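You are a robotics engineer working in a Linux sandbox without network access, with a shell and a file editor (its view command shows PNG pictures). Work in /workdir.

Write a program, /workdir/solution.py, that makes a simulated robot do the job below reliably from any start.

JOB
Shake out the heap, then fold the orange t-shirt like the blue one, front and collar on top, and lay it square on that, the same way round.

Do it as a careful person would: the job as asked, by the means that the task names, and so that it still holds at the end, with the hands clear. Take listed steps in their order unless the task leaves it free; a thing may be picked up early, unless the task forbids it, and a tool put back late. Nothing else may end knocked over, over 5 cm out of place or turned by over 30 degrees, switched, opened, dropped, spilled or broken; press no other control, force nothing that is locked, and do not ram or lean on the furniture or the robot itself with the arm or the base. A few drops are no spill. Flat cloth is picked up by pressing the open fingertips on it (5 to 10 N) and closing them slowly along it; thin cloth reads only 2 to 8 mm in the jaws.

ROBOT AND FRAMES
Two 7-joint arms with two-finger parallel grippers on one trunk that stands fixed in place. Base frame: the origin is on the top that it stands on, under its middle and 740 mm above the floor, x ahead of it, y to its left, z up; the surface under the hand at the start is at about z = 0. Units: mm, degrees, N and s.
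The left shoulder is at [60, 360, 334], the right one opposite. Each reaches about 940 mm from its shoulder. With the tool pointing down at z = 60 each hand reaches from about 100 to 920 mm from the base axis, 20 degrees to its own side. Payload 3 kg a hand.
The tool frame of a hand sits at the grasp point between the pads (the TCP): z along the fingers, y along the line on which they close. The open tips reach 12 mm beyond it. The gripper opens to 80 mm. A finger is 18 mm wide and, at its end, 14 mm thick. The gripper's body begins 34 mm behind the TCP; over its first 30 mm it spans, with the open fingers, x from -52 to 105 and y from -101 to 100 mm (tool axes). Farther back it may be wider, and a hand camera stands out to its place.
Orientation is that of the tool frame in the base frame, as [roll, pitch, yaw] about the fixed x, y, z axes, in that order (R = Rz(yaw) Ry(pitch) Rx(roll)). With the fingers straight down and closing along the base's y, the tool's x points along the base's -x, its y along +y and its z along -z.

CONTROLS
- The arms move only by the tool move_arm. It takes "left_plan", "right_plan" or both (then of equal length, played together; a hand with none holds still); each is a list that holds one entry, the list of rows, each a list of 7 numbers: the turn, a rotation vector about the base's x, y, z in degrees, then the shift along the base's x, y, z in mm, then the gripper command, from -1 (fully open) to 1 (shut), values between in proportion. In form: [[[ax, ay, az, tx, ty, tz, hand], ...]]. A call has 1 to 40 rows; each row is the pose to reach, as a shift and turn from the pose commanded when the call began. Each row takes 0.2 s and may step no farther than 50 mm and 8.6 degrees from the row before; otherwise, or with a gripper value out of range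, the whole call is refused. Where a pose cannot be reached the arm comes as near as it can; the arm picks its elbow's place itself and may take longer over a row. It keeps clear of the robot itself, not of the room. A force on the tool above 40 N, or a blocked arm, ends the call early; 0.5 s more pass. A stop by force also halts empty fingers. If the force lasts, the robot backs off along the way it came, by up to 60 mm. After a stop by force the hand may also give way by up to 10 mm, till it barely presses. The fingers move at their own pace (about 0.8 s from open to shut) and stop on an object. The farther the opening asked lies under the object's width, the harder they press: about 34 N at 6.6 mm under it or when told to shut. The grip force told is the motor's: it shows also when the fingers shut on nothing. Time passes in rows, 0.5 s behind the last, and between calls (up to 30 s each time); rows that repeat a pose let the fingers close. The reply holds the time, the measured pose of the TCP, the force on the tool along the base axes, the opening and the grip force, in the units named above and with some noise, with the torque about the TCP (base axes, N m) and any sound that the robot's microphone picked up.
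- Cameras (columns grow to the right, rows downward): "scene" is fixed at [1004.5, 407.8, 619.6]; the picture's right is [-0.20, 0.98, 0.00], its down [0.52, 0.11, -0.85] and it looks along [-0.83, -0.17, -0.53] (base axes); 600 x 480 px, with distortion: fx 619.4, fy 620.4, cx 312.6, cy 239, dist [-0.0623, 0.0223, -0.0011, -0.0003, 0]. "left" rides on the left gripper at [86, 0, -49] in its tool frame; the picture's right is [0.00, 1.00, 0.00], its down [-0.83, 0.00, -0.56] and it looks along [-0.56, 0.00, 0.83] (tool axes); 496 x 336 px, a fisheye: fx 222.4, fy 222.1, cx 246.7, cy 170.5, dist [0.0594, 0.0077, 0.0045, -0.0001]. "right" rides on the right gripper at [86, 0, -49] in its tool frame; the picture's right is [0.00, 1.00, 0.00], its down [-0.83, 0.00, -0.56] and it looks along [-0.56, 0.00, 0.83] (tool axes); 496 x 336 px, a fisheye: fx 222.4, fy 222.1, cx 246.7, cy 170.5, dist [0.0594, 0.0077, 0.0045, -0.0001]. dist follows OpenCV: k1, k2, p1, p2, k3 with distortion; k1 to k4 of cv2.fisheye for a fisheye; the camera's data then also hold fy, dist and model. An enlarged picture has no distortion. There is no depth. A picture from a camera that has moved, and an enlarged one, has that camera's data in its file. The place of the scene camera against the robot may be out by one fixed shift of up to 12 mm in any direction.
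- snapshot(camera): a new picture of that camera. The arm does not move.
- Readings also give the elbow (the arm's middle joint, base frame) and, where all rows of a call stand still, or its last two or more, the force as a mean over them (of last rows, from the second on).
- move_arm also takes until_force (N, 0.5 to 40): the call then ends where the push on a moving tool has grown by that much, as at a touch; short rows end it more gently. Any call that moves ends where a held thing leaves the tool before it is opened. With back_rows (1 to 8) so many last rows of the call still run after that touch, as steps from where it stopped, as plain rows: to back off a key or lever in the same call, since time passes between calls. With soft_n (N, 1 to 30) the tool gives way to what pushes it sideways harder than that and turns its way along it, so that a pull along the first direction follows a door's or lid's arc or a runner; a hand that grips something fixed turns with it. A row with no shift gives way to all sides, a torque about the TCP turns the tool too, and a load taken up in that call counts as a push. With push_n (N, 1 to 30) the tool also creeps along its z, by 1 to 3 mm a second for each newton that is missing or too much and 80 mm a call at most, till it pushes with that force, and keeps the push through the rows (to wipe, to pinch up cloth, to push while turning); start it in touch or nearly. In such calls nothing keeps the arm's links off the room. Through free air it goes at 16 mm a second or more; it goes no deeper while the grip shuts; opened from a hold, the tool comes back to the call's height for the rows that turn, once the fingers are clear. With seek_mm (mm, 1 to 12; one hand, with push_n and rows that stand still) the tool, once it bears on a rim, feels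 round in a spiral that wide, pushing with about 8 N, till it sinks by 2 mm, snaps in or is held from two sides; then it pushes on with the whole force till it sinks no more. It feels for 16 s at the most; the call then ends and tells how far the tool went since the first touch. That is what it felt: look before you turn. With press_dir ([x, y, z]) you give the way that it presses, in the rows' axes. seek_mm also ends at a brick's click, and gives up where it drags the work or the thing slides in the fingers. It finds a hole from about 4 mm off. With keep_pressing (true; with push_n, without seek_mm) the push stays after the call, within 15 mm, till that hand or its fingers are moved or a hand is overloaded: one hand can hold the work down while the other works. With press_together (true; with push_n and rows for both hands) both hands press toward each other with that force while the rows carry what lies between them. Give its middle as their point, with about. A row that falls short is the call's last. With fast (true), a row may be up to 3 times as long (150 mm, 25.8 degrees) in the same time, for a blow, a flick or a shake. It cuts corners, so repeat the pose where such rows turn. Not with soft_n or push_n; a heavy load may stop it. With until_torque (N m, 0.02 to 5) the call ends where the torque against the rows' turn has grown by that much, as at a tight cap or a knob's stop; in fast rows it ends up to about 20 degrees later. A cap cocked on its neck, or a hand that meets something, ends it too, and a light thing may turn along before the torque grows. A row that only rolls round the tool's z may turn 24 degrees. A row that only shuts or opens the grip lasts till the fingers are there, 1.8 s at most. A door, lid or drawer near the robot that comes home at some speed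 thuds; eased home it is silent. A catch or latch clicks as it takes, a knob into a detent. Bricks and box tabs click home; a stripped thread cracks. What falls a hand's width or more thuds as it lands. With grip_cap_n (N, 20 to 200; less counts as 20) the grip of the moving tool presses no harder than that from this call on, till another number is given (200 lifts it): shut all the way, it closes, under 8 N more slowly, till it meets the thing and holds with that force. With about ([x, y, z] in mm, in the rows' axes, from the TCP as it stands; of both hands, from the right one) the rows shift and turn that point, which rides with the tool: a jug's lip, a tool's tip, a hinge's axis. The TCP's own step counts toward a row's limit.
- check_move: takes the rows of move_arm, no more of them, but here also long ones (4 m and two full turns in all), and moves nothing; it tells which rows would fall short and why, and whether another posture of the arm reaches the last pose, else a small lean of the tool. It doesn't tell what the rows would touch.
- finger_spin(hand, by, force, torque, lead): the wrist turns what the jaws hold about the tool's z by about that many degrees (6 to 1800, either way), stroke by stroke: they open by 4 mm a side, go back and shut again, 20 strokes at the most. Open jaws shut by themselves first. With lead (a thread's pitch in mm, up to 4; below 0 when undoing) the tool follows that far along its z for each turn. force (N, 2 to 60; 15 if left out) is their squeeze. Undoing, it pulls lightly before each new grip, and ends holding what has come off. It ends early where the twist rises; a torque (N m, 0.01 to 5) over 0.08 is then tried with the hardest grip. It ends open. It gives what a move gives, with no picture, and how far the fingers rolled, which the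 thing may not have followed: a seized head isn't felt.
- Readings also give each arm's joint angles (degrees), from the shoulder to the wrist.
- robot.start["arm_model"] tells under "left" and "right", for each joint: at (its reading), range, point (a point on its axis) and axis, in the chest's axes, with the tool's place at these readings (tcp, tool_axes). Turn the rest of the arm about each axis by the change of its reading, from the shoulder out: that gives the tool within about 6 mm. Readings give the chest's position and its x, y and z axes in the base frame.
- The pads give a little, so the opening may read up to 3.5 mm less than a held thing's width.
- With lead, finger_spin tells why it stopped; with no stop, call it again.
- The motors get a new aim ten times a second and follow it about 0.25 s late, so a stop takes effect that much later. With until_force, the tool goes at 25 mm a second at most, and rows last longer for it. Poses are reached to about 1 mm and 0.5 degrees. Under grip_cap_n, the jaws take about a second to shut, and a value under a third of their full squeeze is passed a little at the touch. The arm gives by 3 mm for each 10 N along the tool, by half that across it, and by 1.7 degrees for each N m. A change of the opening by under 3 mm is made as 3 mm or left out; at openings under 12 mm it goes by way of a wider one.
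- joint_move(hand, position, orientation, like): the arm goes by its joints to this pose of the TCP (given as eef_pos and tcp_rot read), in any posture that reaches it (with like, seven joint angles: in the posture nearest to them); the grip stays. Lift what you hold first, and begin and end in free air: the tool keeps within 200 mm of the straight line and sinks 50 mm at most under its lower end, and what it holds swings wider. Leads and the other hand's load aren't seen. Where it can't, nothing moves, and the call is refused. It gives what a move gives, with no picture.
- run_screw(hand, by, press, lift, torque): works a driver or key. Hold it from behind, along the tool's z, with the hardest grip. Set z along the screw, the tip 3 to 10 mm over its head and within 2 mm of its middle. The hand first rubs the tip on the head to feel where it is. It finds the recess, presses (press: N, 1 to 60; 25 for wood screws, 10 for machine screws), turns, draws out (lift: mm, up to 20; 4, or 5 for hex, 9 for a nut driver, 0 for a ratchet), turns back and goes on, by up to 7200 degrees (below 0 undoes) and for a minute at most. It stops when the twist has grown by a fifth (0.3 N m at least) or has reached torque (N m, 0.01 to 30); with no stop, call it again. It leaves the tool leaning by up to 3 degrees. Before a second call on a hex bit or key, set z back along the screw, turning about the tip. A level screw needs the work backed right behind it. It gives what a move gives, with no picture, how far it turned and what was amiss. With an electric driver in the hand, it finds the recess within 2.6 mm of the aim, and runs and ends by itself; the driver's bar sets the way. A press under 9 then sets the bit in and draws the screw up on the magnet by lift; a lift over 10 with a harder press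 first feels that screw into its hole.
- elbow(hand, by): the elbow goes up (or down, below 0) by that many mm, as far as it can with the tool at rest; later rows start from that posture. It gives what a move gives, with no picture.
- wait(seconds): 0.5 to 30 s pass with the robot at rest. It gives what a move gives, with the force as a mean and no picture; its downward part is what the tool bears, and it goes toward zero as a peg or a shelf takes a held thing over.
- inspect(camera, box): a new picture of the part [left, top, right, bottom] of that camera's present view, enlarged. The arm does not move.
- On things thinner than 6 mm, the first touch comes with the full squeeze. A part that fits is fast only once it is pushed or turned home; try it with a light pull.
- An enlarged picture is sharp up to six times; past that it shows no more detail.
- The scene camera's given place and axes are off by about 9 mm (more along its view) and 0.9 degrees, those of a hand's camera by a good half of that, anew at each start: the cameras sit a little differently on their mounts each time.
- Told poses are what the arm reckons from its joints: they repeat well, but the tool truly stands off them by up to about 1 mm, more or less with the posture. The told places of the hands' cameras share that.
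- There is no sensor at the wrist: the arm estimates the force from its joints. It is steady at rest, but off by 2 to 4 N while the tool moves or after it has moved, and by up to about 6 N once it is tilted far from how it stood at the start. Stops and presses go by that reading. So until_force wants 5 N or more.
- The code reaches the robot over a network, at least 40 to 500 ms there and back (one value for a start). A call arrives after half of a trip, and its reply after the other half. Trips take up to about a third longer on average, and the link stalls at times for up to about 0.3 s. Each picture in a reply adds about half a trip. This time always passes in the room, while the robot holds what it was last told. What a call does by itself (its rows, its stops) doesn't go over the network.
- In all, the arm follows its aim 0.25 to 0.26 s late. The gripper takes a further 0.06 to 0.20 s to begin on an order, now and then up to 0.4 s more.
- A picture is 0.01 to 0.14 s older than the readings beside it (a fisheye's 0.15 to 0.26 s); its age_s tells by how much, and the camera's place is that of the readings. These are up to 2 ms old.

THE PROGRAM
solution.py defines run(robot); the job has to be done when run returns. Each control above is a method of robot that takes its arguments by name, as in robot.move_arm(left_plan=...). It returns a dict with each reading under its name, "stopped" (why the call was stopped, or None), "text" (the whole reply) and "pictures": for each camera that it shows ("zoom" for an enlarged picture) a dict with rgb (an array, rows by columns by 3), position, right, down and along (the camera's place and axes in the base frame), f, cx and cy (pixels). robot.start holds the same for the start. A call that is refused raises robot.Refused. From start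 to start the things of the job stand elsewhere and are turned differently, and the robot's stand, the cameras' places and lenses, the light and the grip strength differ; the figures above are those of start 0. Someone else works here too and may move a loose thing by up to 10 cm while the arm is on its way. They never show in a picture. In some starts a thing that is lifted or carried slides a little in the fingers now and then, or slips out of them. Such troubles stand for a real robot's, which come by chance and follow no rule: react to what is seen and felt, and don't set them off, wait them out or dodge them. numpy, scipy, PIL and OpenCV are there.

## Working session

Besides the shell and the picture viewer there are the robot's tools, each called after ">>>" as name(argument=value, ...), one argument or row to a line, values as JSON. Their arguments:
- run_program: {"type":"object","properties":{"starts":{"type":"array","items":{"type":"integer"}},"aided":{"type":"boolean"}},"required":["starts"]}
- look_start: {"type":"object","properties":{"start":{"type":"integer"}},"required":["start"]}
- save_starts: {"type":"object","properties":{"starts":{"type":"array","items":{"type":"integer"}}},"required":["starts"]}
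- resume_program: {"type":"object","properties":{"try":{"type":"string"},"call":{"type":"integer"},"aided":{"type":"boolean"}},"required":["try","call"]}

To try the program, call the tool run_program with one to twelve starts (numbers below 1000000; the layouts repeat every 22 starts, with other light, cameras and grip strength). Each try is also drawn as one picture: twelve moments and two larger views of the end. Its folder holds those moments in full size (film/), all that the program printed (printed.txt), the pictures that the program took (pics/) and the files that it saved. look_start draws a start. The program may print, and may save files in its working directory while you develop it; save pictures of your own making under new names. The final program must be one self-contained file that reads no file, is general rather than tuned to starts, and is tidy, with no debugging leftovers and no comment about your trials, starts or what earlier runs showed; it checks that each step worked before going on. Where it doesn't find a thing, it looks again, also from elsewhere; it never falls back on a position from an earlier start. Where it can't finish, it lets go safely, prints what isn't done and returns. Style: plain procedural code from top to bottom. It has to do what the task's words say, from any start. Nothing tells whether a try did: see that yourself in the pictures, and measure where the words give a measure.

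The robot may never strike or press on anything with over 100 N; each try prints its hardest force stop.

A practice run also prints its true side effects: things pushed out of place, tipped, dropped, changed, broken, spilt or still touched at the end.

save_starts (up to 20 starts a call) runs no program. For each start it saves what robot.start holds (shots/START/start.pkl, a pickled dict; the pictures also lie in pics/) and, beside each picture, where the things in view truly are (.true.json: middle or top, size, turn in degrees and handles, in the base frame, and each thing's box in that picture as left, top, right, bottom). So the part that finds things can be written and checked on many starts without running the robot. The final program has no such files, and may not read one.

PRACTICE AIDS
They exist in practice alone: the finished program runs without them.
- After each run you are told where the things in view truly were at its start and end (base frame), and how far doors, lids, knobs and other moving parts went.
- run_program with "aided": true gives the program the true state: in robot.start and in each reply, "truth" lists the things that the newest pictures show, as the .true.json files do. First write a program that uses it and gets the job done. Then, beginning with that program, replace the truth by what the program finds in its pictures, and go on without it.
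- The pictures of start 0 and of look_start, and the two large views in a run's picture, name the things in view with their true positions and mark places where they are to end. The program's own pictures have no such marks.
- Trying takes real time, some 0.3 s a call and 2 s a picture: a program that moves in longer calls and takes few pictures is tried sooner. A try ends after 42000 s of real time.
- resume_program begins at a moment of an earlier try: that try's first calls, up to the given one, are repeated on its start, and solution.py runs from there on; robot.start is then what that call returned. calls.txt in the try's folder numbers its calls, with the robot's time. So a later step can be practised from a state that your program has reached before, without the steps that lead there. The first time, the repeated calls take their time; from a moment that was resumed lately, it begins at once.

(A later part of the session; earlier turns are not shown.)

```bash
cd /workdir; cat dev/parts/6_*.py; cat dev/hooks.py
```

```text
# ---------------------------------------------------------------- folding

def widths(shirt, frame, places):
    """How far the cloth reaches to the left and to the right at these places of its length."""
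    return np.array([[edge_along(shirt, frame, t, 1j * side) for t in places] for side in (1, -1)])


def top_of(shirt, lay):
    """The frame of a shirt that was laid by its hem, and whether it lies flat."""
    model = pattern(TOP + [-165 + 170j, -175 + 143j, -330 + 143j])
    model = part_of(model, (abs(model[0].imag) < 110) | (model[0].real < -180))
    _, frame = best_fit(shirt, model, lay[1] * heading(np.arange(-6, 7, 2)))
    shoulders = matched(shirt["edge"], model, frame)[model[0].real > -58].mean()
    return frame, shoulders > 0.55 and widths(shirt, frame, (-90, -120)).max(1).min() > 155


def pair(left, right, z=0):
    """Poses of the two shut hands at these places."""
    return holding(HANDS, (left + right) / 2, z, pair_angle(left - right), abs(left - right))


def page_turn(start, goal, last, rise):
    """Places and heights along a half circle that ends so high above what lies at the goal."""
    sweep = np.linspace(0, np.pi, 7)[1:]
    z = np.interp(sweep, [0, np.pi], [height(start, 5) + 18, height(goal) + last]) + min(0.39 * abs(goal - start), rise) * np.sin(sweep)
    return start + (goal - start) * (1 - np.cos(sweep)) / 2, z


def turn_flap(choices, inward):
    """Pinches an edge and turns it inward like a page. False if there is no room for that.

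    A choice is a cost and one move (start, goal, lean) for each hand that takes part.
    """
    best = (-np.inf, None, None)
    for cost, moves in sorted(choices, key=lambda c: c[0]):
        if best[0] > 5 - cost:
            break
        for hands, *angles in itertools.product((HANDS, HANDS[::-1]), *[pair_angle(inward * np.array([1j, -1j]))] * len(moves)):
            grips, ways, effort = {}, {}, 0
            for h, angle, (start, goal, lean) in zip(hands, angles, moves):
                yaw = angle - 90 - 90 * SIDE[h]
                lean *= 1 if (lean / heading(yaw)).real > 0 else 0.6
                grips[h], ways[h] = pose(start, 0, yaw, lean), pose(*page_turn(start, goal, 30, 60), yaw, lean)
                effort += abs(angle - 90) / 50 + awkward(h, start) / 20 + abs(start - SHOULDER[h]) / 100
            spare = min(pinch_room(grips, 28, inward), room(ways).min(), 20)
            if spare > -5:
                best = max(best, (spare - 5 * over(-spare) - cost - effort / len(moves), grips, ways), key=lambda c: c[0])
    _, grips, ways = best
    if grips is None:
        return False
    pinch(grips, 28, inward)
    go(ways)
    check_hold(grips)
    let_go(grips, inward, 30, 8, 15)
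    return True


def fold_side(shirt, frame, side):
    """Folds a side across the back by its sleeve and its corner of the hem, or draws a folded sleeve farther in.

    A sleeve that looks short has a pleat in it, and one beside the pile has to climb it: both go the farther.
    """
    inward, sleeves = -1j * side * frame[1], []
    reaches, opposite = np.min([widths(shirt, frame, CHEST + off)[::side] for off in (-8, 8)], 0)
    line = FOLD_LINE + 5 * (opposite.max() < 135)
    for along, reach in zip(CHEST, reaches):
        for short in (0, 18, 36) if reach > 180 else (0, -10) if reaches.max() > 135 else (18, 30, 0):
            aside = reach - 32 - short
            if reaches.max() > 135:
                far = 2 * (aside + 2 - line) + 0.35 * over(217 - reach) + 0.25 * height(place(frame, along))
                cost = 0.5 * abs(short) + over(abs(along + 90) - 15)
            else:
                far, cost = 2 * (reach + 6 - line), 0.2 * abs(short - 18)
            start = place(frame, along + 1j * side * aside)
            cost += reaches.max() - reach + 2 * over(outside(scene["table"], start) + 40)
            if reach > 0.85 * reaches.max():
                sleeves.append((cost, start, start + far * (inward + 0.04 * frame[1])))
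    hem = near_end(shirt, frame, [110 * side], 34)[0].real
    aside = min(edge_along(shirt, frame, hem, 1j * side), 150) - 32
    choices = [(cost + 60, [(*sleeve, 0)]) for cost, *sleeve in sleeves]
    if hem < -270 and aside > 95:
        corner = place(frame, hem + 1j * side * np.array([aside, 2 * HEM_LINE - aside]))
        choices += [(cost + lean / 4, [(*sleeve, lean * frame[1]), (*corner, 0)]) for cost, *sleeve in sleeves for lean in (0, 20)]
    return turn_flap(choices, inward)


def fold_corner(shirt, frame, side, hem):
    """Lays a corner of the hem toward the hem's middle."""
    corner = outermost(shirt, frame, hem + 40 + 130j * side, unit(-0.6 + 1j * side), 90)
    start = corner + 34 * just_inside(shirt, corner)[1]
    goal = place(frame, hem + 22 + 1j * (10 * side + local(frame, corner).imag / 4))
    return turn_flap([(up, [(start + up * frame[1], goal + up * frame[1], 0)]) for up in (0, 15, 30)], -1j * side * frame[1])


def near_end(shirt, frame, asides, inset):
    """Places in the frame, at these distances from its middle, so far inside the end that is toward the robot."""
    return np.array([1j * s - 100 + inset - edge_along(shirt, frame, 1j * s - 100, -1) for s in asides])


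def slope_length(frame):
    """How much longer than it looks from above the shirt is for lying with its neck on the pile."""
    return 0.3 * height(frame[0])


def fold_hem(shirt, frame, hem):
    """Pinches the hem's ends, with the flaps that lie on them, and lays it up to the collar."""
    choices, crease = [], slope_length(frame) - HALF
    for inset in range(30, 106, 15):
        left, right = widths(shirt, frame, hem + inset + np.array([-10, 0, 10])).mean(1)
        for shift in (0, -6, 6):
            span = max(left + right - 34, 124)
            ends = hem + inset + 1j * ((left - right) / 2 + shift + np.array([0.5, -0.5]) * span)
            start, goal = place(frame, np.array([ends.mean(), 2 * crease - hem - inset - 14 + 1j * shift]))
            grips = pair(*place(frame, ends))
            ways = holding(HANDS, *page_turn(start, goal, 38, 150), pair_angle(1j * frame[1]), span + 2)
            spare = min(pinch_room(grips, 28, frame[1]), room(ways).min(), 4)
            choices.append((5 * spare - inset - 2 * abs(shift), spare, grips, ways))
    _, spare, grips, ways = max(choices, key=lambda c: c[0])
    if spare < -8:
        raise RuntimeError("the hem is out of reach")
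    pinch(grips, 28, frame[1])
    go(ways)
    check_hold(HANDS)
    let_go(HANDS, frame[1], 28)
    scene["shirt"] = place(frame, -100)


def turn_over(shirt, frame, end):
    """Clamps the folded shirt's fold with both hands, lifts it and lays it front up on the pile.

    One finger of each hand stands on the shirt, the other on the table behind it. The hands keep their distance
    and, where they can, their roll, so that the cloth between them stays smooth.
    """
    if off_pile(frame[0]) > 0:
        follow_pile([view_of(scene["pile"][0])])
    left, right = widths(shirt, frame, end + np.array([20, 30, 40])).mean(1)
    asides = (left - right) / 2 + np.array([1, -1]) * (np.clip((left + right) / 2 - 18, 62, GRIP_ASIDE) - 8)
    ends = near_end(shirt, frame, asides, 0) + [8j, -8j]
    size = slope_length(frame) - ends.real.mean() - 2
    span, angle = abs(ends[0] - ends[1]), pair_angle((ends[0] - ends[1]) * frame[1])
    inset = max([24] + [mm for mm in range(26, 39, 2) if off_pile(place(frame, ends + mm + 14)).min() > 19])
    start, inward = place(frame, ends.mean() + inset), heading(angle - 90)
    grips = {h: grip + pose(0, 0, 0, -3 * inward) for h, grip in holding(HANDS, start, 0, angle, span, ROLLS).items()}
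    first, last = pinch_room(grips, 46, inward), room(lay_way(scene["pile"], size, span, ROLLS[..., None])).min(-1)
    cramp = sum(over(roll - (abs(flat(grips[h]) - SHOULDER[h]) - 300) / 14) for h, roll in zip(HANDS, ROLLS))
    change = (ROLLS[:, None] - ROLLS[..., None]) ** 2
    cost = (over(10 - first) ** 2 + 2 * ROLLS.max(0) + 6 * cramp)[:, None] + over(10 - last) ** 2 + 2 * change.sum(0)
    first, last = np.unravel_index((cost + luck(10, cost.shape)).argmin(), cost.shape)
    pinch({h: grip[first] for h, grip in grips.items()}, 46, inward, 4.6, 25)
    scene["lay"] = None, None
    up = holding(HANDS, start + inward * np.array([0, 22, 34]), np.array([70, 140, size + 55]), angle, span + 3, ROLLS[:, first])
    ways = lay_way(scene["pile"], size, span, ROLLS[:, last])
    share = np.linspace(0.25, 1, 4)
    middle = start + 34 * inward * (1 - share) + share * (flat(ways["left"][0] + ways["right"][0]) / 2 - start)
    rolls = ROLLS[:, [first]] * (1 - share) + ROLLS[:, [last]] * share
    there = holding(HANDS, middle, ways["left"][0, 2], angle + share * (ways["right"][0, 3] - angle), span + 3, rolls)
    go({h: np.vstack([up[h], there[h]]) for h in HANDS})
    follow_pile([corrected(p) for p in snap(HANDS)])
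    scene["shirt"] = scene["pile"][0]
    go(lay_way(scene["pile"], size, span, ROLLS[:, last]))
    check_hold(HANDS)
    go({h: now[h] + pose(0, 0, 0, opening=15) for h in HANDS}, anyway=True)
    let_go(HANDS, -scene["pile"][1], 50, 12, 25)
    scene["lay"] = "folded", None


def squared(shirt, frame):
    """The frame, set anew on the top and the middle of a shirt whose sides are folded in."""
    top = np.mean([edge_along(shirt, frame, aside - 100, 1) for aside in (40j, -40j)]) - 100
    left, right = np.median(widths(shirt, frame, np.arange(-50, -171, -15)), 1)
    return place(frame, top + 0.5j * (left - right)), frame[1]


def fold(shirt, frame):
    """Does the next fold of the shirt that lies face down in this frame. False if it no longer lends itself to that."""
    end = np.median(near_end(shirt, frame, (-35, 0, 35), 0).real)
    reaches = widths(shirt, frame, CHEST)
    scene["folds"] += 1
    if end > -140 or np.median(reaches, 1).min() < 45 or scene["folds"] > 9:
        return False
    wide = [side for side, reach in zip((1, -1), reaches) if (reach + np.clip(reaches.sum(0) - 175, 0, 14)).max() > 118]
    if end < -250 and scene["folds"] <= 4 and any(fold_side(shirt, frame, side) for side in wide):
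        return True
    if reaches.sum(0).max() > 210:
        return False
    if end > -250:
        turn_over(shirt, frame, end)
        return True
    hem = widths(shirt, frame, end + np.arange(15, 90, 10)).max(1)
    flared = [side for side, reach in zip((1, -1), hem) if reach > 98 + 10 * scene["corners"]]
    if scene["corners"] < 2 and any([fold_corner(shirt, frame, side, end) for side in flared]):
        scene["corners"] += 1
    else:
        frame = squared(shirt, frame)
        scene["lay"] = "face down", frame
        fold_hem(shirt, frame, np.median(near_end(shirt, frame, (-50, -35, 35, 50), 0).real))
    return True


def side_places(shirt, frame):
    """How far from the frame's origin the shirt's four sides run, and how far their outermost points reach."""
    sides = frame[1] * 1j ** np.arange(4)[:, None]
    reaches, facing = ((shirt["edge"][0] - frame[0]) / sides).real, (shirt["edge"][1] / sides).real
    return np.nanmedian(np.where(facing > 0.7 * facing.max(1, keepdims=True), reaches, np.nan), 1), reaches.max(1)


def folded_frame(shirt):
    """The frame in the middle of the folded shirt, square to its sides."""
    chords = unit(np.roll(shirt["edge"][0], 10) - shirt["edge"][0]) / scene["pile"][1]
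    frame = shirt["middle"], scene["pile"][1] * unit((chords**4).mean()) ** 0.25
    return place(frame, side_places(shirt, frame)[0] @ 1j ** np.arange(4) / 2), frame[1]


def wrinkles(shirt, frame):
    """How steeply light and shade change on the plain part of the folded shirt's front, in percent per mm."""
    daisy = shirt["print"].mean()
    plain = ~grown(~shirt["mask"], 18) & (abs(GRID - daisy) > 50) & (abs(GRID - daisy - PRINT * frame[1]) > 72)
    slope = np.hypot(*np.gradient(cv2.GaussianBlur(shirt["shading"], (0, 0), 1), CELL))
    return 100 * np.nanpercentile(np.r_[slope[plain], 0], 90)


def faults(shirt, frame, slack):
    """What is amiss with the folded shirt in this frame, by more than slack."""
    runs, reaches = side_places(shirt, frame)
    size, edges = reaches - FOLDED_BOX, side_places(shirt, scene["pile"])[1] - FOLDED_BOX
    if not face_up(shirt, frame[0]):
        return ["its front is not on top"]
    collar = local(frame, shirt["print"].mean()) + PRINT - reaches[0]
    excess = {"its size differs from the blue one's": abs(size[:2] + size[2:]).max() - 21,
              "a part of it sticks out": (reaches - runs).max() - 16,
              "it is not smooth": 6 * (wrinkles(shirt, frame) - 2.25 - 0.3 * scene["refolds"]),
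              "its collar is out of place": max(abs(collar.real), abs(collar.imag)) - 17,
              "it lies askew": 2 * (abs(np.angle(frame[1] / scene["pile"][1], deg=True)) - 8),
              "it lies off the pile's edges": max(abs(edges).max() - 21, shirt["blue beside"] / 40 - 10)}
    return [fault for fault, amount in excess.items() if amount > slack]


def keep_folded(shirt, pile_below):
    """Checks the folded shirt; True if it is to stay so. From then on, it tells where the pile is that it hides.

    pile_below is the pile's frame within the shirt's, once the shirt has been kept.
    """
    frame = folded_frame(shirt)
    if pile_below:
        scene["pile"] = place(frame, pile_below[0]), frame[1] * pile_below[1]
    scene["faults"] = faults(shirt, frame, 8 if pile_below else 0)
    if scene["faults"] and now["reply"]["time"] < LAST_START:
        print("folding it anew:", "; ".join(scene["faults"]))
        scene.update(lay=(None, None), refolds=scene["refolds"] + 1)
        return False
    scene["lay"] = "folded", (local(frame, scene["pile"][0]), scene["pile"][1] / frame[1])
    return True


# ---------------------------------------------------------------- the job

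def advance():
    """Does the next step: with the shirt in a hand, or else after a look at it. True once no step is left to do."""
    if shut_hands():
        return pass_on(shut_hands()[0])
    shirt = look() if scene["shirt"] is not None else None
    if shirt is None:
        scene["shirt"] = survey(now["dice"].uniform(-12, 12) if "camera_error" in scene else 0)
        return False
    how, frame = scene["lay"] if scene["hitches"] < 3 or scene["lay"][0] == "folded" else (None, None)
    if how == "by two tips" and (grips := flat_hem(shirt, frame)):
        plan, needed = plan_hem_lay()
        if not push_pile(needed):
            lay_by_hem(*grips, *plan)
        return False
    if how == "by the hem":
        frame, lies_flat = top_of(shirt, frame)
        wrong_side = face_up(shirt, place(frame, -PRINT))
        if wrong_side or not lies_flat:
            return take_sleeve(shirt, frame, wrong_side)
        how = "face down"
        scene.update(lay=(how, frame), folds=0, corners=0)
    if how == "face down" and fold(shirt, frame):
        return False
    if how == "folded" and keep_folded(shirt, frame):
        return not push_pile(scene.get("home", scene["pile"]))
    scene["faults"] = ["it is not folded"]
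    needed = plan_hem_lay()[1]
    way_clear = off_pile(shirt["edge"][0] - np.linspace(0, needed[0] - scene["pile"][0], 8)[:, None]).min() > 15
    if scene["hitches"] or not way_clear or not push_pile(needed):
        take_tip(shirt, abs(shirt["edge"][0] - shirt["middle"]))
    return False


def run(robot):
    scene.clear()
    scene.update(shirt=None, lay=(None, None), hitches=0, refolds=0, faults=["it was not found"])
    now.clear()
    now.update(robot=robot, reply=robot.start, dice=np.random.default_rng(0))
    take_bearings(HANDS)
    finished = False
    while not finished and scene["hitches"] < 8 and now["reply"]["time"] < TIME_LIMIT:
        try:
            finished = advance()
            scene["hitches"] = 0
        except (RuntimeError, robot.Refused) as hitch:
            print("step broken off:", hitch)
            scene["hitches"] += 1
            recover(scene["hitches"] < 2)
    if not finished:
        recover(False)
    if scene["faults"]:
        print("Not done with the orange t-shirt:", "; ".join(scene["faults"]))
    else:
        print("The orange t-shirt lies folded on the blue one.")
    if "home" in scene and abs(scene["home"][0] - scene["pile"][0]) > 2 * PILE_SLACK:
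        print("Not done: the pile is not back in its place.")


# ======== dev hooks
import os, time, pickle, traceback
_T0 = time.time(); _N = [0]
_MOCK = os.environ.get("MOCKDIR")
LIMIT = float(os.environ.get("LIMIT", 480))
def say(*a):
    with open("log.txt", "a") as f: f.write(" ".join(map(str, a)) + "\n")
print = say
def _c(p): return f"({p.real:.0f},{p.imag:.0f})"
def _f(fr): return _c(fr[0]) + f"@{np.angle(fr[1], deg=True):.0f}"
def _t(): return f"t={now['reply']['time']:.0f} c={_V.get('calls')}"
def _wrap(name, after=None, before=None):
    f = globals()[name]
    def g(*a, **k):
        try: before and before(*a, **k)
        except Exception: say("HOOK", traceback.format_exc()[-300:])
        r = f(*a, **k)
        try: after and after(r, *a, **k)
        except Exception: say("HOOK", traceback.format_exc()[-300:])
        return r
    globals()[name] = g
_V = {"tag": "start", "tries": []}
def _tag(t): return lambda *a, **k: _V.update(tag=t)
def _save():
    if "im" in _V: cv2.imwrite(_V["name"], _V["im"][::-1, ::-1, ::-1])
def _px(p): q = (np.asarray(p) - _V["o"]) / 1.5; return np.stack([q.imag, q.real], -1).round().astype("i4")
def _dots(P, c):
    for q in _px(P): cv2.circle(_V["im"], tuple(map(int, q)), 0, c)
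def _truth(key):
    return [t for t in _V.get("truth") or [] if key in t["name"]]
def _after_follow(r, pics):
    _V["pic"] = pics[0]
    if len(pics) > 1: _shot("hang"); say("   hang", _true_in((np.mean([flat(now[h]) for h in HANDS]), 1j * unit(flat(now["left"]) - flat(now["right"])))))
    if abs(_V.get("pile", 0) - scene["pile"][0]) > 4: say("   pile", _f(scene["pile"]), [(t["centre"], t.get("yaw")) for t in _truth("blue") + _truth("yellow")]); _V["pile"] = scene["pile"][0]
_wrap("follow_pile", _after_follow)
def _marks(sh):
    if sh: _dots(sh["edge"][0], (0, 255, 0))
    _dots(even_outline(place(scene["pile"], mirrored(FOLDED)))[0][::2], (255, 255, 255))
    if "last" in _V: _dots(place(_V["last"], np.r_[np.arange(-60, 61, 6) * 1j, -np.arange(0, 90, 6)]), (120, 120, 255))
    for t in _truth("orange"):
        if "own_corners" in t:
            for k, q in enumerate(_px(flat(np.array(t["own_corners"] + [t["neck"]])))): cv2.putText(_V["im"], "o", (int(q[0]) - 4, int(q[1]) + 3), 0, 0.45, [(255, 0, 255), (255, 0, 255), (0, 0, 0), (0, 0, 0), (255, 255, 255)][k], 1)
    _save()
    if abs(_V.get("blue", 0) - (b := sum(flat(np.array(t["centre"])) for t in _truth("blue")))) > 3 and b: _V["blue"] = b; say("   blue at", _c(b), [t.get("yaw") for t in _truth("blue")])
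def _after_look(sh, p, z=0):
    _N[0] += 1
    c = sh["middle"] if sh else p
    _V["o"] = c - 300 - 300j; g = _V["o"] + 1.5 * (np.arange(400)[:, None] + 1j * np.arange(400))
    _V["im"] = np.clip(np.exp(np.nan_to_num(from_above(_V["pic"], height(g) + 4, g))) * 1.4, 0, 255).astype("u1")
    _V["name"] = f"v_{_N[0]:02d}.png"
    pickle.dump({"pic": _V["pic"], "scene": dict(scene), "truth": _V.get("truth"), "last": _V.get("last"), "call0": _V.get("call0", 0), "now": {h: now[h] for h in HANDS}}, open(f"s_{_N[0]:02d}.pkl", "wb"))
    _marks(sh)
    say(f"L{_N[0]} {_t()} real={time.time()-_T0:.0f} step={_V['tag']}", sh and f"mid {_c(sh['middle'])} area {area(sh['mask'])/1000:.0f} print {len(sh['print'])*CELL**2:.0f} whole {sh['whole']} held {shut_hands()}")
_wrap("glance", _after_look)
def _after_fit(r, sh, model, dirs):
    if r[0] > 0.62: _dots(place(r[1], model[0]), (80, 200, 255)); _save()
    say(f"   fit {len(model[0])} {r[0]:.2f} {_f(r[1])}")
_wrap("best_fit", _after_fit)
_wrap("top_of", lambda r, sh, lay: say("   top", _f((local(lay, r[0][0]), r[0][1] / lay[1])), r[1], widths(sh, r[0], (-60, -90, -120)).astype(int).tolist()))
def _before_pinch(grips, opening, inward=0, *a):
    if "im" in _V:
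        for h, g in grips.items():
            d = 1j * heading(g[3]) * opening / 2; m = flat(g) - inward * opening / 2
            cv2.line(_V["im"], *[tuple(map(int, q)) for q in _px([m - d, m + d])], (255, 255, 0) if h == "left" else (0, 255, 255), 2)
        _save()
    _V["tries"] = []
def _hands(hs): return " ".join(f"{h[0]}{now[h][:6].round().astype(int).tolist()} op {now['reply'][h+'_opening']}" for h in hs)
_wrap("pinch", lambda r, grips, *a, **k: say("   pinch", _t(), _hands(grips), *_V["tries"]), _before_pinch)
def _after_go(r, ways, speed=45, may_stop=False, **k):
    R = now["reply"]
    if may_stop:
        h = list(ways)[0]; _V["tries"].append(f"[z{R[h+'_eef_pos'][2]} F{R[h+'_wrist_force'][2]:.0f}{' STOP' if R['stopped'] else ''}" if "until_force" in k else f"{R[h+'_opening']}{' STOP' if R['stopped'] else ''}]")
    if R["stopped"] and "force" not in R["stopped"] and "touch" not in R["stopped"] and "push" not in R["stopped"]: say("   STOPPED", R["stopped"][:120])
    for h in ways:
        if not _MOCK:
            e = np.linalg.norm(arm_balls(h, now[h])[0][len(HAND_BALLS)] - R[h + "_elbow"])
            if e > 130 and abs(e - _V.get("e", 0)) > 30: _V["e"] = e; say("   elbow off", h, round(e), now[h].round().tolist(), R[h + "_joint angles"])
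            q5 = R[h + "_joint angles"][4]
            if abs(q5) > 50 and abs(q5 - _V.get("q5" + h, 0)) > 25: _V["q5" + h] = q5; say("   wrist off", h, now[h].round().tolist(), R[h + "_joint angles"])
_wrap("go", _after_go)
def _after_best(r, hands, frame, laid, cost, drop, span=0, halt=999):
    _V["best"] = part_of(frame, r[0]), laid[r[0]], span, "hem" if halt < 999 else "line" if len(hands) == 1 else "tips"
_wrap("best_lay", _after_best)
def _after_lay(r, ways):
    fr, laid, span, tag = _V["best"]; _V["last"] = fr; _V["tag"] = tag
    say("   laid", tag, _f(fr), laid, f"span {span:.0f} off pile {off_pile(fr[0]):.0f}", _t(), _hands(ways))
def _after_tips(r, *a):
    lay, sh = r
    _N[0] += 1
    _V["o"] = place(lay, -70) - 300 - 300j; g = _V["o"] + 1.5 * (np.arange(400)[:, None] + 1j * np.arange(400))
    a, b = (from_above(corrected(p), height(g) + 4, g) for p in _V["snap"])
    _V["im"] = np.clip(np.exp(np.nan_to_num(np.where(local(lay, g)[..., None].imag > 0, a, b))) * 1.4, 0, 255).astype("u1")
    _V["name"] = f"v_{_N[0]:02d}.png"
    pickle.dump({"pics": _V["snap"], "scene": dict(scene), "frame": lay, "truth": _V.get("truth"), "now": {h: now[h] for h in HANDS}}, open(f"m_{_N[0]:02d}.pkl", "wb"))
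    _marks(sh)
    say(f"L{_N[0]} {_t()} real={time.time()-_T0:.0f} step=held", sh and f"area {area(sh['mask'])/1000:.0f} print {len(sh['print'])*CELL**2:.0f}", _true_in(lay))
_wrap("snap", lambda r, hs: _V.update(snap=r))
_wrap("flat_hem", lambda r, *a: r and say("   flat hem")); _wrap("take_sleeve", None, lambda sh, fr, c: say("   sleeve, crosswise", c))
_wrap("shake_and_lay", _after_lay)
_wrap("fold_side", None, _tag("sleeve")); _wrap("fold_corner", None, _tag("corner")); _wrap("fold_hem", None, _tag("half")); _wrap("turn_over", None, _tag("folded"))
def _shot(tag):
    if _MOCK or not _V.get("film"): return
    p = np.mean([now[h][:3] for h in shut_hands()], 0) - [0, 0, 120] if shut_hands() else in_space(scene["shirt"], 40)
    c = _V["scenecam"]; x, y, d = (p - c["position"]) @ camera_axes(c); r = min(c["f"] * (200 if shut_hands() else 160) / abs(d), 299)
    u, v = np.clip(c["cx"] + c["f"] * x / d, r, 600 - r), np.clip(c["cy"] + c["f"] * y / d, min(r, 240), 480 - min(r, 240))
    try: z = now["robot"].inspect(camera="scene", box=[max(0, int(u - r)), max(0, int(v - r)), min(600, int(u + r)), min(480, int(v + r))])["pictures"]["zoom"]["rgb"]
    except now["robot"].Refused: return
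    _V["k"] = _V.get("k", 0) + 1; cv2.imwrite(f"x_{_V['k']:02d}{tag}.png", z[..., ::-1])
def _after_push(r, goal):
    if r: _V["tag"] = "pushed"; _V["pile"] = 0; say("   pushed", _t(), "goal", _f(goal), "thought", _f(scene["pile"]), _hands(HANDS))
_wrap("push_pile", _after_push)
_wrap("let_go", None, lambda hs, *a, **k: say("   release", _t(), _hands(hs)))
_wrap("recover", None, lambda k: say("   recover", _t(), _hands(HANDS), _V.get("tries", "")) or _V.update(tag=_V["tag"].rstrip("X") + "X"))
_wrap("survey", lambda r, *a: say("survey", _t(), r, "pile" in scene and (_f(scene["pile"]), round(scene["pile_top"]), scene["table"][1].round().tolist(), scene["camera_error"].round(1).tolist())))
def _true_in(fr):
    return [np.round(np.c_[local(fr, flat(P)).real, local(fr, flat(P)).imag, P[:, 2]]).astype(int).tolist() for P in [np.array(t["own_corners"] + [t["neck"], t["centre"]]) for t in _truth("orange") if "own_corners" in t]]
def _shape_in(fr):
    return [(np.round(np.c_[local(fr, flat(P)).real, local(fr, flat(P)).imag, P[:, 2]]).astype(int).tolist(), t["top_z"], t["lies_open"]) for t in _truth("orange") for P in [np.array(t["corners"])]]
_wrap("fold", None, lambda sh, fr: say("   widths", widths(sh, fr, range(-60, -361, -30)).astype(int).tolist(), _true_in(fr)))
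def _after_folded(r, sh, fr, slack):
    runs, reaches = side_places(sh, fr)
    say("   folded", r or "OK", "wr", len(sh["print"]) and round(wrinkles(sh, fr), 2), "size", (reaches[:2] + reaches[2:]).round(), "jut", (reaches - runs).round(), "edges", (side_places(sh, scene["pile"])[1] - FOLDED_BOX).round(), "at", _f((local(scene["pile"], fr[0]), fr[1] / scene["pile"][1])), "print", len(sh["print"]) and _c(local(fr, sh["print"].mean())))
    say("   true", _true_in(scene["pile"]), _shape_in(scene["pile"]), [(t["centre"], t.get("yaw")) for t in _truth("blue")], _f(scene["pile"]))
    if not _MOCK and not slack:
        _shot("done")
        z = now["robot"].inspect(camera=_V["pic"]["hand"], box=[178, 60, 318, 200])["pictures"]["zoom"]["rgb"]
        cv2.imwrite(f"z_{_N[0]:02d}.png", z[..., ::-1])
_wrap("faults", _after_folded)
def _before_adv():
    if now["reply"]["time"] - now["robot"].start["time"] > LIMIT + 200 * (scene["lay"][0] in ("by the hem", "face down", "folded", "carried")): raise SystemExit
_wrap("advance", None, _before_adv)
_run = run
class _Spy:
    def __init__(s, r): s.r = r; s.start = r.start; s.Refused = r.Refused; _V["calls"] = 0
    def __getattr__(s, name):
        def f(**k):
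            try: out = getattr(s.r, name)(**k)
            except s.Refused as e: say("   REFUSED", name, str(e)[:160], k.get("position", "")); raise
            _V["calls"] += 1
            if "short" in out.get("text", ""): say("   TEXT", out["text"][max(0, out["text"].index("short") - 60):][:260].replace("\n", " "))
            if name == "snapshot": _V["truth"] = out.get("truth")
            return out
        return f
def run(robot):
    if "scene" in robot.start.get("pictures", {}): _V["scenecam"] = robot.start["pictures"]["scene"]; _V["film"] = True
    try: _run(_Spy(robot))
    except SystemExit: say("time limit")
    except Exception: say(traceback.format_exc()[-900:])
    say("end", _t(), f"real={time.time()-_T0:.0f}")
_go = go
def go(*a, **k):
    try: return _go(*a, **k)
    except RuntimeError as e:
        if "no room" in str(e):
            hs, m = now["m"][0]; i, j = np.unravel_index(m.argmin(), m.shape)
            say("   NOROOM", (["arms"] + [h + x for h in hs for x in ("near", "far", "twist", "wristpole", "base", "trunk", "pile")])[i], round(m.min()), f"row {j}/{m.shape[1]}", [f.name for f in traceback.extract_stack() if f.name not in ("g", "go")][-3:])
        raise
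_wrap("lay_by_tips", _after_tips)
```

```bash
cd /workdir; python dev/t26.py 070 4; for s in 1298 1300 1301 1304 1305 1307 1311 1314 1315 1318 1319; do echo "== $s"; grep -E "^L|folded|broken|anew|crosswise|NOROOM|REFUSED|wrist off" runs/070_start$s/log.txt | awk '/^L/{printf "%s/%s ", substr($5,6), substr($2,3); next} {printf "\n   %s\n", substr($0,1,220)}'; echo; done
```

```text
1298 12 tilt -10 -10 roll 10 13 op 6.5 18.9 > 15.2 14.9 size 221 192 true 0 0 [] jut 6 8 4 9 edges 9 1 12 11 []
1301 16 tilt -10 -10 roll 10 10 op 6.3 4.8 > 15.0 14.6 size 198 180 true 0 0 [] jut 11 9 5 7 edges -8 4 13 -10 ['smooth']
1304 12 tilt -10 -10 roll 13 13 op 6.0 6.8 > 15.2 15.0 size 200 185 true 0 0 [] jut 10 9 3 7 edges -12 4 13 0 []
1305 16 tilt -2 -2 roll 6 16 op 6.1 7.5 > 15.0 15.0 size 195 182 true 0 0 [] jut 15 8 8 8 edges -9 9 8 -7 ['smooth', 'askew']
1307 12 tilt -10 -10 roll 6 13 op 7.1 6.3 > 14.9 15.1 size 207 179 true 0 0 [] jut 7 3 3 5 edges 0 2 9 -1 []
1311 17 tilt -10 -10 roll 6 10 op 7.1 8.2 > 14.9 15.1 size 215 195 true 0 0 [] jut 5 9 3 4 edges 3 14 13 6 []
1314 16 tilt -3 -3 roll 10 10 op 7.5 5.0 > 15.3 14.8 size 220 185 true 0 0 [] jut 12 7 5 10 edges 7 3 11 2 []
1315 12 tilt 7 7 roll 10 13 op 7.3 6.7 > 14.6 15.4 size 196 193 true 0 0 [] jut 7 10 2 8 edges -4 3 0 10 ['smooth']
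1318 18 tilt 7 7 roll 10 10 op 6.8 6.1 > 15.5 15.0 size 213 185 true 0 0 [] jut 10 10 3 7 edges 11 4 2 1 []
1319 11 tilt 3 3 roll 6 13 op 7.0 5.9 > 14.6 12.7 size 207 185 true 0 0 [] jut 6 7 3 9 edges 7 6 4 -3 []
== 1298
start/33 line/59 held/80 held/104 tips/117 hem/158 sleeve/197 sleeve/226 sleeve/245 half/290 
   step broken off: stopped in row 5 (left hand): the arm was blocked (arm near the other arm); the commanded pose is now the measured one
foldedX/314 folded/350 
      folded OK wr 0.8 size [221. 192.] jut [6. 8. 4. 9.] edges [ 9.  1. 12. 11.] at (-3,-6)@1 print (-25,2)

   The orange t-shirt lies folded on the blue one.

== 1300
start/32 line/58 held/79 held/104 tips/117 
      wrist off right [221.0, -587.0, 40.0, -136.0, -16.0, -15.0, 80.0] [-43.7, 8.1, -11.1, 165.1, 67.6, 25.5, 15.4]
pushed/144 pushed/167 line/196 held/217 held/239 held/263 held/287 line/314 held/334 tips/347 hem/387 sleeve/416 sleeve/448 
   step broken off: the left hand holds no cloth
halfX/498 
   step broken off: the left hand holds no cloth
foldedX/567 
   step broken off: the left hand holds no cloth
foldedX/635 line/661 
== 1301
start/38 
      wrist off right [324.0, -102.0, 40.0, 60.0, -7.0, -12.0, 80.0] [85.4, 20.6, -27.1, 150.5, 111.1, 9.4, -109.6]

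      wrist off right [318.0, -74.0, 140.0, 52.0, -9.0, -11.0, 80.0] [155.0, 38.2, -92.2, 159.2, 81.3, 34.8, -59.6]
pushed/72 pushed/99 line/131 held/155 tips/170 hem/213 
      sleeve, crosswise True
line/238 held/260 held/284 tips/302 hem/345 sleeve/394 sleeve/431 half/464 folded/505 
      folded ['it is not smooth'] wr 2.33 size [198. 180.] jut [11.  9.  5.  7.] edges [ -8.   4.  13. -10.] at (-13,6)@5 print (-39,-9)

   folding it anew: it is not smooth

== 1304
start/37 pushed/56 pushed/78 line/106 held/129 held/155 tips/170 hem/215 sleeve/252 sleeve/290 half/323 
      wrist off right [406.0, -63.0, 59.0, 90.0, -3.0, -13.0, 46.0] [47.2, 18.8, -0.3, 145.3, 58.3, 8.1, -100.7]
folded/373 
      folded OK wr 1.21 size [200. 185.] jut [10.  9.  3.  7.] edges [-12.   4.  13.   0.] at (-16,-0)@2 print (-36,6)
pushed/398 
      folded OK wr 1.2 size [199. 184.] jut [9. 8. 2. 7.] edges [-13.   4.  12.   1.] at (-16,-0)@2 print (-36,6)
pushed/413 
      folded OK wr 1.22 size [201. 183.] jut [11.  8.  2.  6.] edges [-11.   4.  11.  -1.] at (-16,-0)@2 print (-34,7)

   The orange t-shirt lies folded on the blue one.

== 1305
start/30 pushed/51 pushed/66 pushed/81 line/105 held/124 held/146 held/167 line/190 held/212 tips/225 hem/264 sleeve/298 sleeve/329 half/357 folded/393 
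      folded ['it is not smooth', 'it lies askew'] wr 3.48 size [195. 182.] jut [15.  8.  8.  8.] edges [-9.  9.  8. -7.] at (-17,0)@11 print (-27,11)

   folding it anew: it is not smooth; it lies askew
line/420 line/449 held/468 held/489 
== 1307
start/40 pushed/62 line/91 held/113 held/140 tips/160 hem/204 sleeve/255 sleeve/297 sleeve/317 
      wrist off left [157.0, 80.0, 15.0, -75.0, 0.0, 0.0, 28.0] [72.5, 17.6, 11.6, 165.1, 55.3, -4.0, -47.1]
half/351 
      wrist off right [368.0, -2.0, 19.0, 109.0, 1.0, -13.0, 46.0] [45.0, 27.2, 9.3, 139.8, 56.1, 5.5, -111.9]
folded/395 
      folded OK wr 1.26 size [207. 179.] jut [7. 3. 3. 5.] edges [-0.  2.  9. -1.] at (-8,3)@2 print (-30,2)
pushed/412 
      folded OK wr 1.32 size [208. 176.] jut [8. 3. 3. 4.] edges [ 0.  2.  9. -2.] at (-8,3)@2 print (-30,3)

   The orange t-shirt lies folded on the blue one.

== 1311
start/29 line/56 line/85 held/106 held/127 tips/138 hem/176 
      sleeve, crosswise True
line/199 held/218 held/239 tips/250 hem/287 sleeve/319 sleeve/345 corner/370 half/398 folded/430 
      folded OK wr 1.34 size [215. 195.] jut [5. 9. 3. 4.] edges [ 3. 14. 13.  6.] at (-8,0)@5 print (-27,5)

   The orange t-shirt lies folded on the blue one.

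== 1314
start/29 line/53 held/73 held/95 tips/107 hem/146 
      sleeve, crosswise True
line/171 held/191 held/214 tips/231 hem/270 sleeve/310 sleeve/343 sleeve/358 half/386 folded/422 
      folded OK wr 2.04 size [220. 185.] jut [12.  7.  5. 10.] edges [ 7.  3. 11.  2.] at (-4,1)@3 print (-18,-12)

   The orange t-shirt lies folded on the blue one.

== 1315
start/29 line/60 held/80 held/102 tips/114 
      wrist off right [276.0, -632.0, 40.0, -134.0, -15.0, -16.0, 80.0] [-43.3, 14.0, -9.4, 154.7, 59.5, 28.1, 23.8]
pushed/138 pushed/156 hem/202 sleeve/239 sleeve/266 half/297 folded/346 
      folded ['it is not smooth'] wr 3.4 size [196. 193.] jut [ 7. 10.  2.  8.] edges [-4.  3.  0. 10.] at (-5,-6)@1 print (-44,-6)

   folding it anew: it is not smooth
line/372 held/392 held/419 tips/432 line/461 held/483 held/510 held/533 held/562 
== 1318
start/170 pushed/188 line/215 held/235 held/259 tips/272 hem/311 
      sleeve, crosswise True
line/338 held/360 held/386 tips/400 hem/442 sleeve/476 sleeve/510 sleeve/526 sleeve/544 half/573 folded/614 
      folded OK wr 1.24 size [213. 185.] jut [10. 10.  3.  7.] edges [11.  4.  2.  1.] at (1,-1)@1 print (-19,-3)
pushed/627 
      folded OK wr 1.26 size [212. 184.] jut [10.  9.  4.  8.] edges [9. 3. 2. 1.] at (1,-1)@1 print (-19,-4)

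   The orange t-shirt lies folded on the blue one.

== 1319
start/29 line/55 held/75 held/96 tips/113 hem/151 sleeve/185 sleeve/212 corner/237 half/266 folded/301 
      folded OK wr 1.39 size [207. 185.] jut [6. 7. 3. 9.] edges [ 7.  6.  4. -3.] at (-1,2)@5 print (-30,-1)

   The orange t-shirt lies folded on the blue one.
```

View /tmp/m.png

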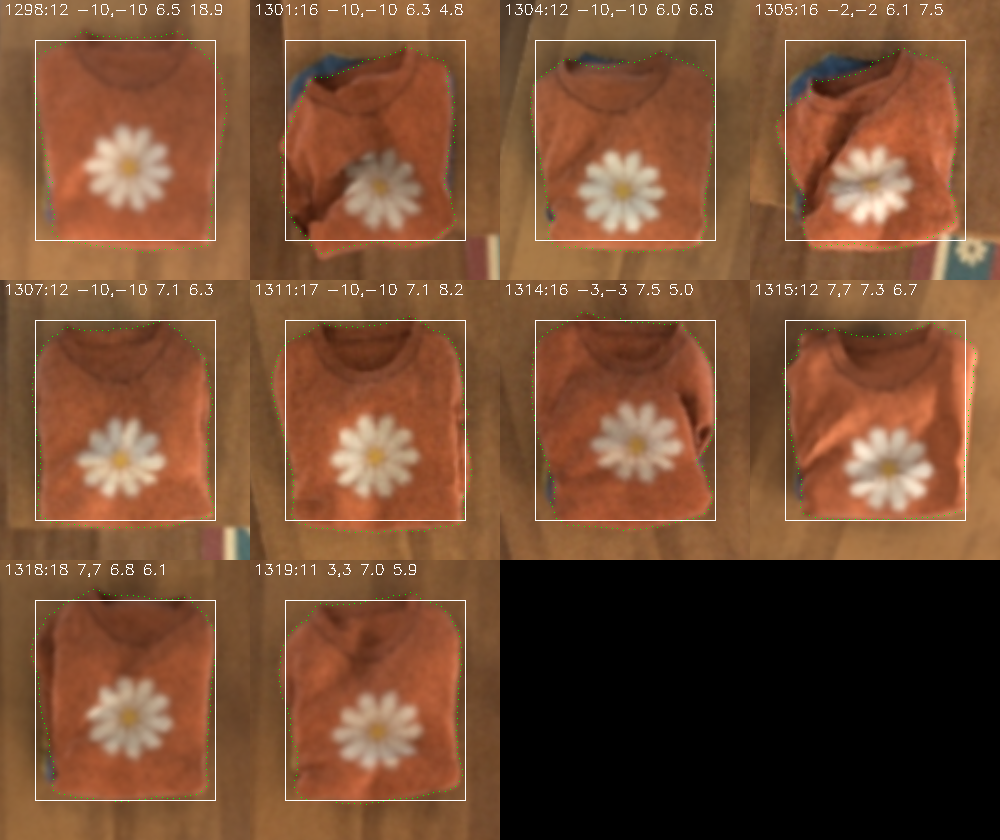

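```bash
cd /workdir; cut -c1-260 runs/070_start1299/log.txt | head -90; echo; head -12 runs/070_start1318/log.txt | cut -c1-260
```

```text
survey t=19 c=15 (385.45869516811405-396.39835226007574j) ('(188,-561)@148', 41, [371.0, 257.0, 405.0, 699.0], [[-0.8, -0.8, 4.5, 0.4, 0.1, -0.2], [-1.0, 2.8, -9.2, -0.4, 0.4, -0.3]])
   pile (186,-565)@148 []
L1 t=30 c=19 real=41 step=start mid (387,-393) area 27 print 788 whole True held []
   pinch t=40 c=23 r[435, -314, 15, 60, 0, 0] op 4.0 [z16.2 F3 4.0]
   laid line (277,49)@112 270 span 0 off pile 475 t=50 c=26 r[380, -200, 150, 112, 0, 0] op 4.0
L2 t=54 c=29 real=381 step=line mid (305,-71) area 35 print 0 whole False held ['right']
   pinch t=63 c=33 l[218, 34, 15, -90, 0, 0] op 4.7 [z16.4 F4 4.7]
   laid tips (335,0)@0 150 span 355 off pile 468 t=71 c=36 l[185, 128, 155, -90, 17, -6] op 4.3 r[185, -128, 155, 90, 17, 6] op 4.0
L3 t=72 c=39 real=680 step=held area 29 print 0 []
   fit 70 0.67 (330,-40)@-9
   pinch t=88 c=45 l[324, 84, 14, -120, 0, 0] op 4.0 [z15.6 F2 4.0]
   laid tips (335,0)@0 150 span 355 off pile 468 t=96 c=48 l[185, 128, 155, -90, 17, -6] op 4.0 r[185, -128, 155, 90, 17, 6] op 4.0
L4 t=97 c=51 real=1055 step=held area 31 print 0 []
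   fit 70 0.96 (328,-32)@-1
L5 t=109 c=58 real=1142 step=tips mid (230,-30) area 56 print 0 whole True held []
   fit 70 0.98 (327,-32)@-0
   flat hem
   pile (205,-535)@147 []
step broken off: stopped in row 10 (right hand): the force on the tool passed its limit at 40 N (the readings are from after the stop); the commanded pose is now the measured one
   recover t=124 c=66 l[459, 571, 340, -50, 0, 0] op 33.8 r[265, -574, 442, -30, 29, -14] op 80.0 ['[z15.6 F2', '4.0]', '80.0 STOP]']
   pile (204,-526)@145 []
L6 t=131 c=70 real=1164 step=tipsX mid (231,-28) area 56 print 0 whole True held []
   fit 70 0.98 (327,-31)@-0
   flat hem
   pile (267,-427)@151 []
step broken off: stopped in row 18 (right hand): the force on the tool passed its limit at 40 N (the readings are from after the stop); the commanded pose is now the measured one
   recover t=147 c=77 l[460, 570, 340, -50, 0, 0] op 33.8 r[328, -472, 442, -30, 29, -12] op 53.0 ['[z15.6 F2', '4.0]', '80.0 STOP]', '53.0 STOP]']
   pile (266,-419)@150 []
L7 t=153 c=81 real=1187 step=tipsX mid (231,-29) area 56 print 0 whole True held []
   fit 70 0.98 (327,-31)@-0
   flat hem
   wrist off right [275.0, -414.0, 26.0, -114.0, -10.0, -46.0, 53.0] [-20.1, 16.3, -14.7, 164.4, 69.1, 50.7, 9.6]
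   pile (309,-310)@166 []
step broken off: stopped in row 17 (right hand): the force on the tool passed its limit at 46 N (the readings are from after the stop); the commanded pose is now the measured one
   recover t=167 c=88 l[460, 570, 340, -50, 0, 0] op 33.8 r[375, -304, 443, 15, 23, 6] op 53.0 ['[z15.6 F2', '4.0]', '80.0 STOP]', '53.0 STOP]', '53.0 STOP]']
   pile (307,-305)@165 []
L8 t=172 c=92 real=1210 step=tipsX mid (231,-28) area 56 print 0 whole True held []
   pinch t=181 c=96 r[171, 119, 18, 75, 4, 16] op 7.1 [z18.9 F3 7.1]
   laid line (297,89)@112 270 span 0 off pile 293 t=191 c=99 r[400, -160, 150, 112, 0, 0] op 7.1
L9 t=195 c=102 real=1614 step=line mid (349,-52) area 25 print 0 whole False held ['right']
   pinch t=211 c=109 l[298, 47, 14, -90, 0, 0] op 4.3 [z15.6 F1 4.3]
   laid line (371,-111)@-45 270 span 0 off pile 124 t=221 c=112 l[180, 80, 150, -45, 4, -1] op 4.3
L10 t=225 c=115 real=1961 step=line mid (306,-21) area 37 print 0 whole True held ['left']
   pinch t=234 c=119 r[432, -129, 16, 90, 0, 0] op 4.0 [z16.7 F2 4.0]
   laid tips (335,0)@0 150 span 355 off pile 219 t=242 c=122 l[185, 128, 155, -90, 17, -6] op 4.3 r[185, -128, 155, 90, 17, 6] op 4.0
L11 t=244 c=125 real=2390 step=held area 28 print 0 []
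   fit 70 0.66 (324,-25)@-15
   pinch t=256 c=131 l[331, 99, 15, -120, 0, 0] op 4.0 [z15.8 F1 4.0]
   laid tips (335,0)@0 150 span 355 off pile 219 t=263 c=134 l[185, 128, 155, -90, 17, -6] op 4.0 r[185, -128, 155, 90, 17, 6] op 4.0
L12 t=264 c=137 real=2764 step=held area 31 print 0 []
   fit 70 0.91 (334,2)@0
L13 t=276 c=144 real=2821 step=tips mid (238,-1) area 54 print 1294 whole True held []
   fit 70 0.91 (334,-1)@1
   flat hem
   pile (315,-226)@175 []
   pushed t=293 c=152 goal (492,-277)@165 thought (315,-226)@175 l[460, 570, 340, -50, 0, 0] op 34.1 r[388, -249, 443, -15, 21, -6] op 53.0
   pile (314,-222)@174 []
L14 t=296 c=155 real=2849 step=pushed mid (238,3) area 53 print 1306 whole True held []
   fit 70 0.83 (335,6)@1
   pinch t=310 c=160 l[308, 125, 15, -105, 0, 0] op 4.3 [z15.9 F3 4.3]
   laid line (451,-71)@-45 270 span 0 off pile 89 t=321 c=163 l[260, 120, 150, -45, 2, -1] op 4.0
L15 t=324 c=166 real=3087 step=line mid (354,-15) area 42 print 0 whole True held ['left']
   pinch t=340 c=170 r[489, -167, 14, 135, 0, 0] op 4.0 [z15.5 F1 4.0]
   laid tips (305,45)@0 150 span 355 off pile 183 t=348 c=173 l[155, 173, 155, -90, 32, -12] op 4.0 r[155, -83, 155, 90, 7, 3] op 4.0
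L16 t=349 c=176 real=3622 step=held area 22 print 0 []
   fit 70 0.61 (267,21)@-17
   pinch t=361 c=182 l[279, 147, 15, -120, 0, 0] op 4.0 [z16.1 F1 4.0]
   laid tips (305,45)@0 150 span 355 off pile 183 t=369 c=185 l[155, 173, 155, -90, 32, -12] op 4.0 r[155, -83, 155, 90, 7, 3] op 4.0
L17 t=370 c=188 real=4029 step=held area 32 print 0 []
   fit 70 0.99 (301,48)@1
L18 t=382 c=195 real=4090 step=tips mid (208,46) area 54 print 2362 whole True held []
   fit 70 0.99 (301,49)@1
   flat hem
   pile (316,-252)@178 []
   pushed t=398 c=203 goal (492,-277)@175 thought (316,-252)@178 l[460, 570, 340, -50, 0, 0] op 34.1 r[368, -231, 442, 30, 19, 11] op 80.0
   pile (316,-252)@178 []
L19 t=405 c=207 real=4116 step=pushed mid (208,46) area 54 print 2456 whole True held []
   fit 70 0.98 (301,48)@1
   flat hem
   pile (316,-269)@-179 []
   pushed t=420 c=215 goal (492,-277)@178 thought (316,-269)@-179 l[460, 570, 340, -50, 0, 0] op 34.1 r[368, -246, 442, 30, 19, 11] op 80.0
   pile (316,-269)@-179 []
L20 t=427 c=219 real=4135 step=pushed mid (208,46) area 54 print 2431 whole True held []
   fit 70 0.98 (301,48)@1
   flat hem
   wrist off right [306.0, -191.0, 20.0, 96.0, -2.0, 22.0, 80.0] [31.2, 14.9, 4.1, 159.2, -51.3, 26.1, -11.2]
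   pile (318,-285)@-171 []
   pushed t=442 c=227 goal (492,-277)@-179 thought (318,-285)@-171 l[460, 570, 340, -50, 0, 0] op 34.1 r[377, -278, 442, 15, 21, 6] op 80.0
   pile (318,-285)@-171 []
L21 t=449 c=231 real=4154 step=pushed mid (208,46) area 54 print 2275 whole True held []

survey t=20 c=15 None False
survey t=48 c=30 None False
survey t=75 c=45 None False
survey t=103 c=60 None False
survey t=131 c=75 None False
survey t=159 c=90 (474.76424694708277+323.972184531886j) ('(658,158)@-132', 41, [746.0, 257.0, 257.0, 527.0], [[4.6, 1.6, -14.4, 0.0, 0.1, -0.5], [2.1, 3.9, 2.5, -0.4, 0.0, 0.2]])
   pile (658,164)@-132 []
L1 t=170 c=94 real=187 step=start mid (474,324) area 28 print 906 whole True held []
   pile (609,109)@-135 []
   pushed t=185 c=101 goal (616,92)@-140 thought (609,109)@-135 l[560, 61, 443, -135, -16, -15] op 80.0 r[460, -571, 340, 50, 0, 0] op 80.0
   pile (608,112)@-135 []
L2 t=188 c=104 real=207 step=pushed mid (474,323) area 28 print 925 whole True held []
```

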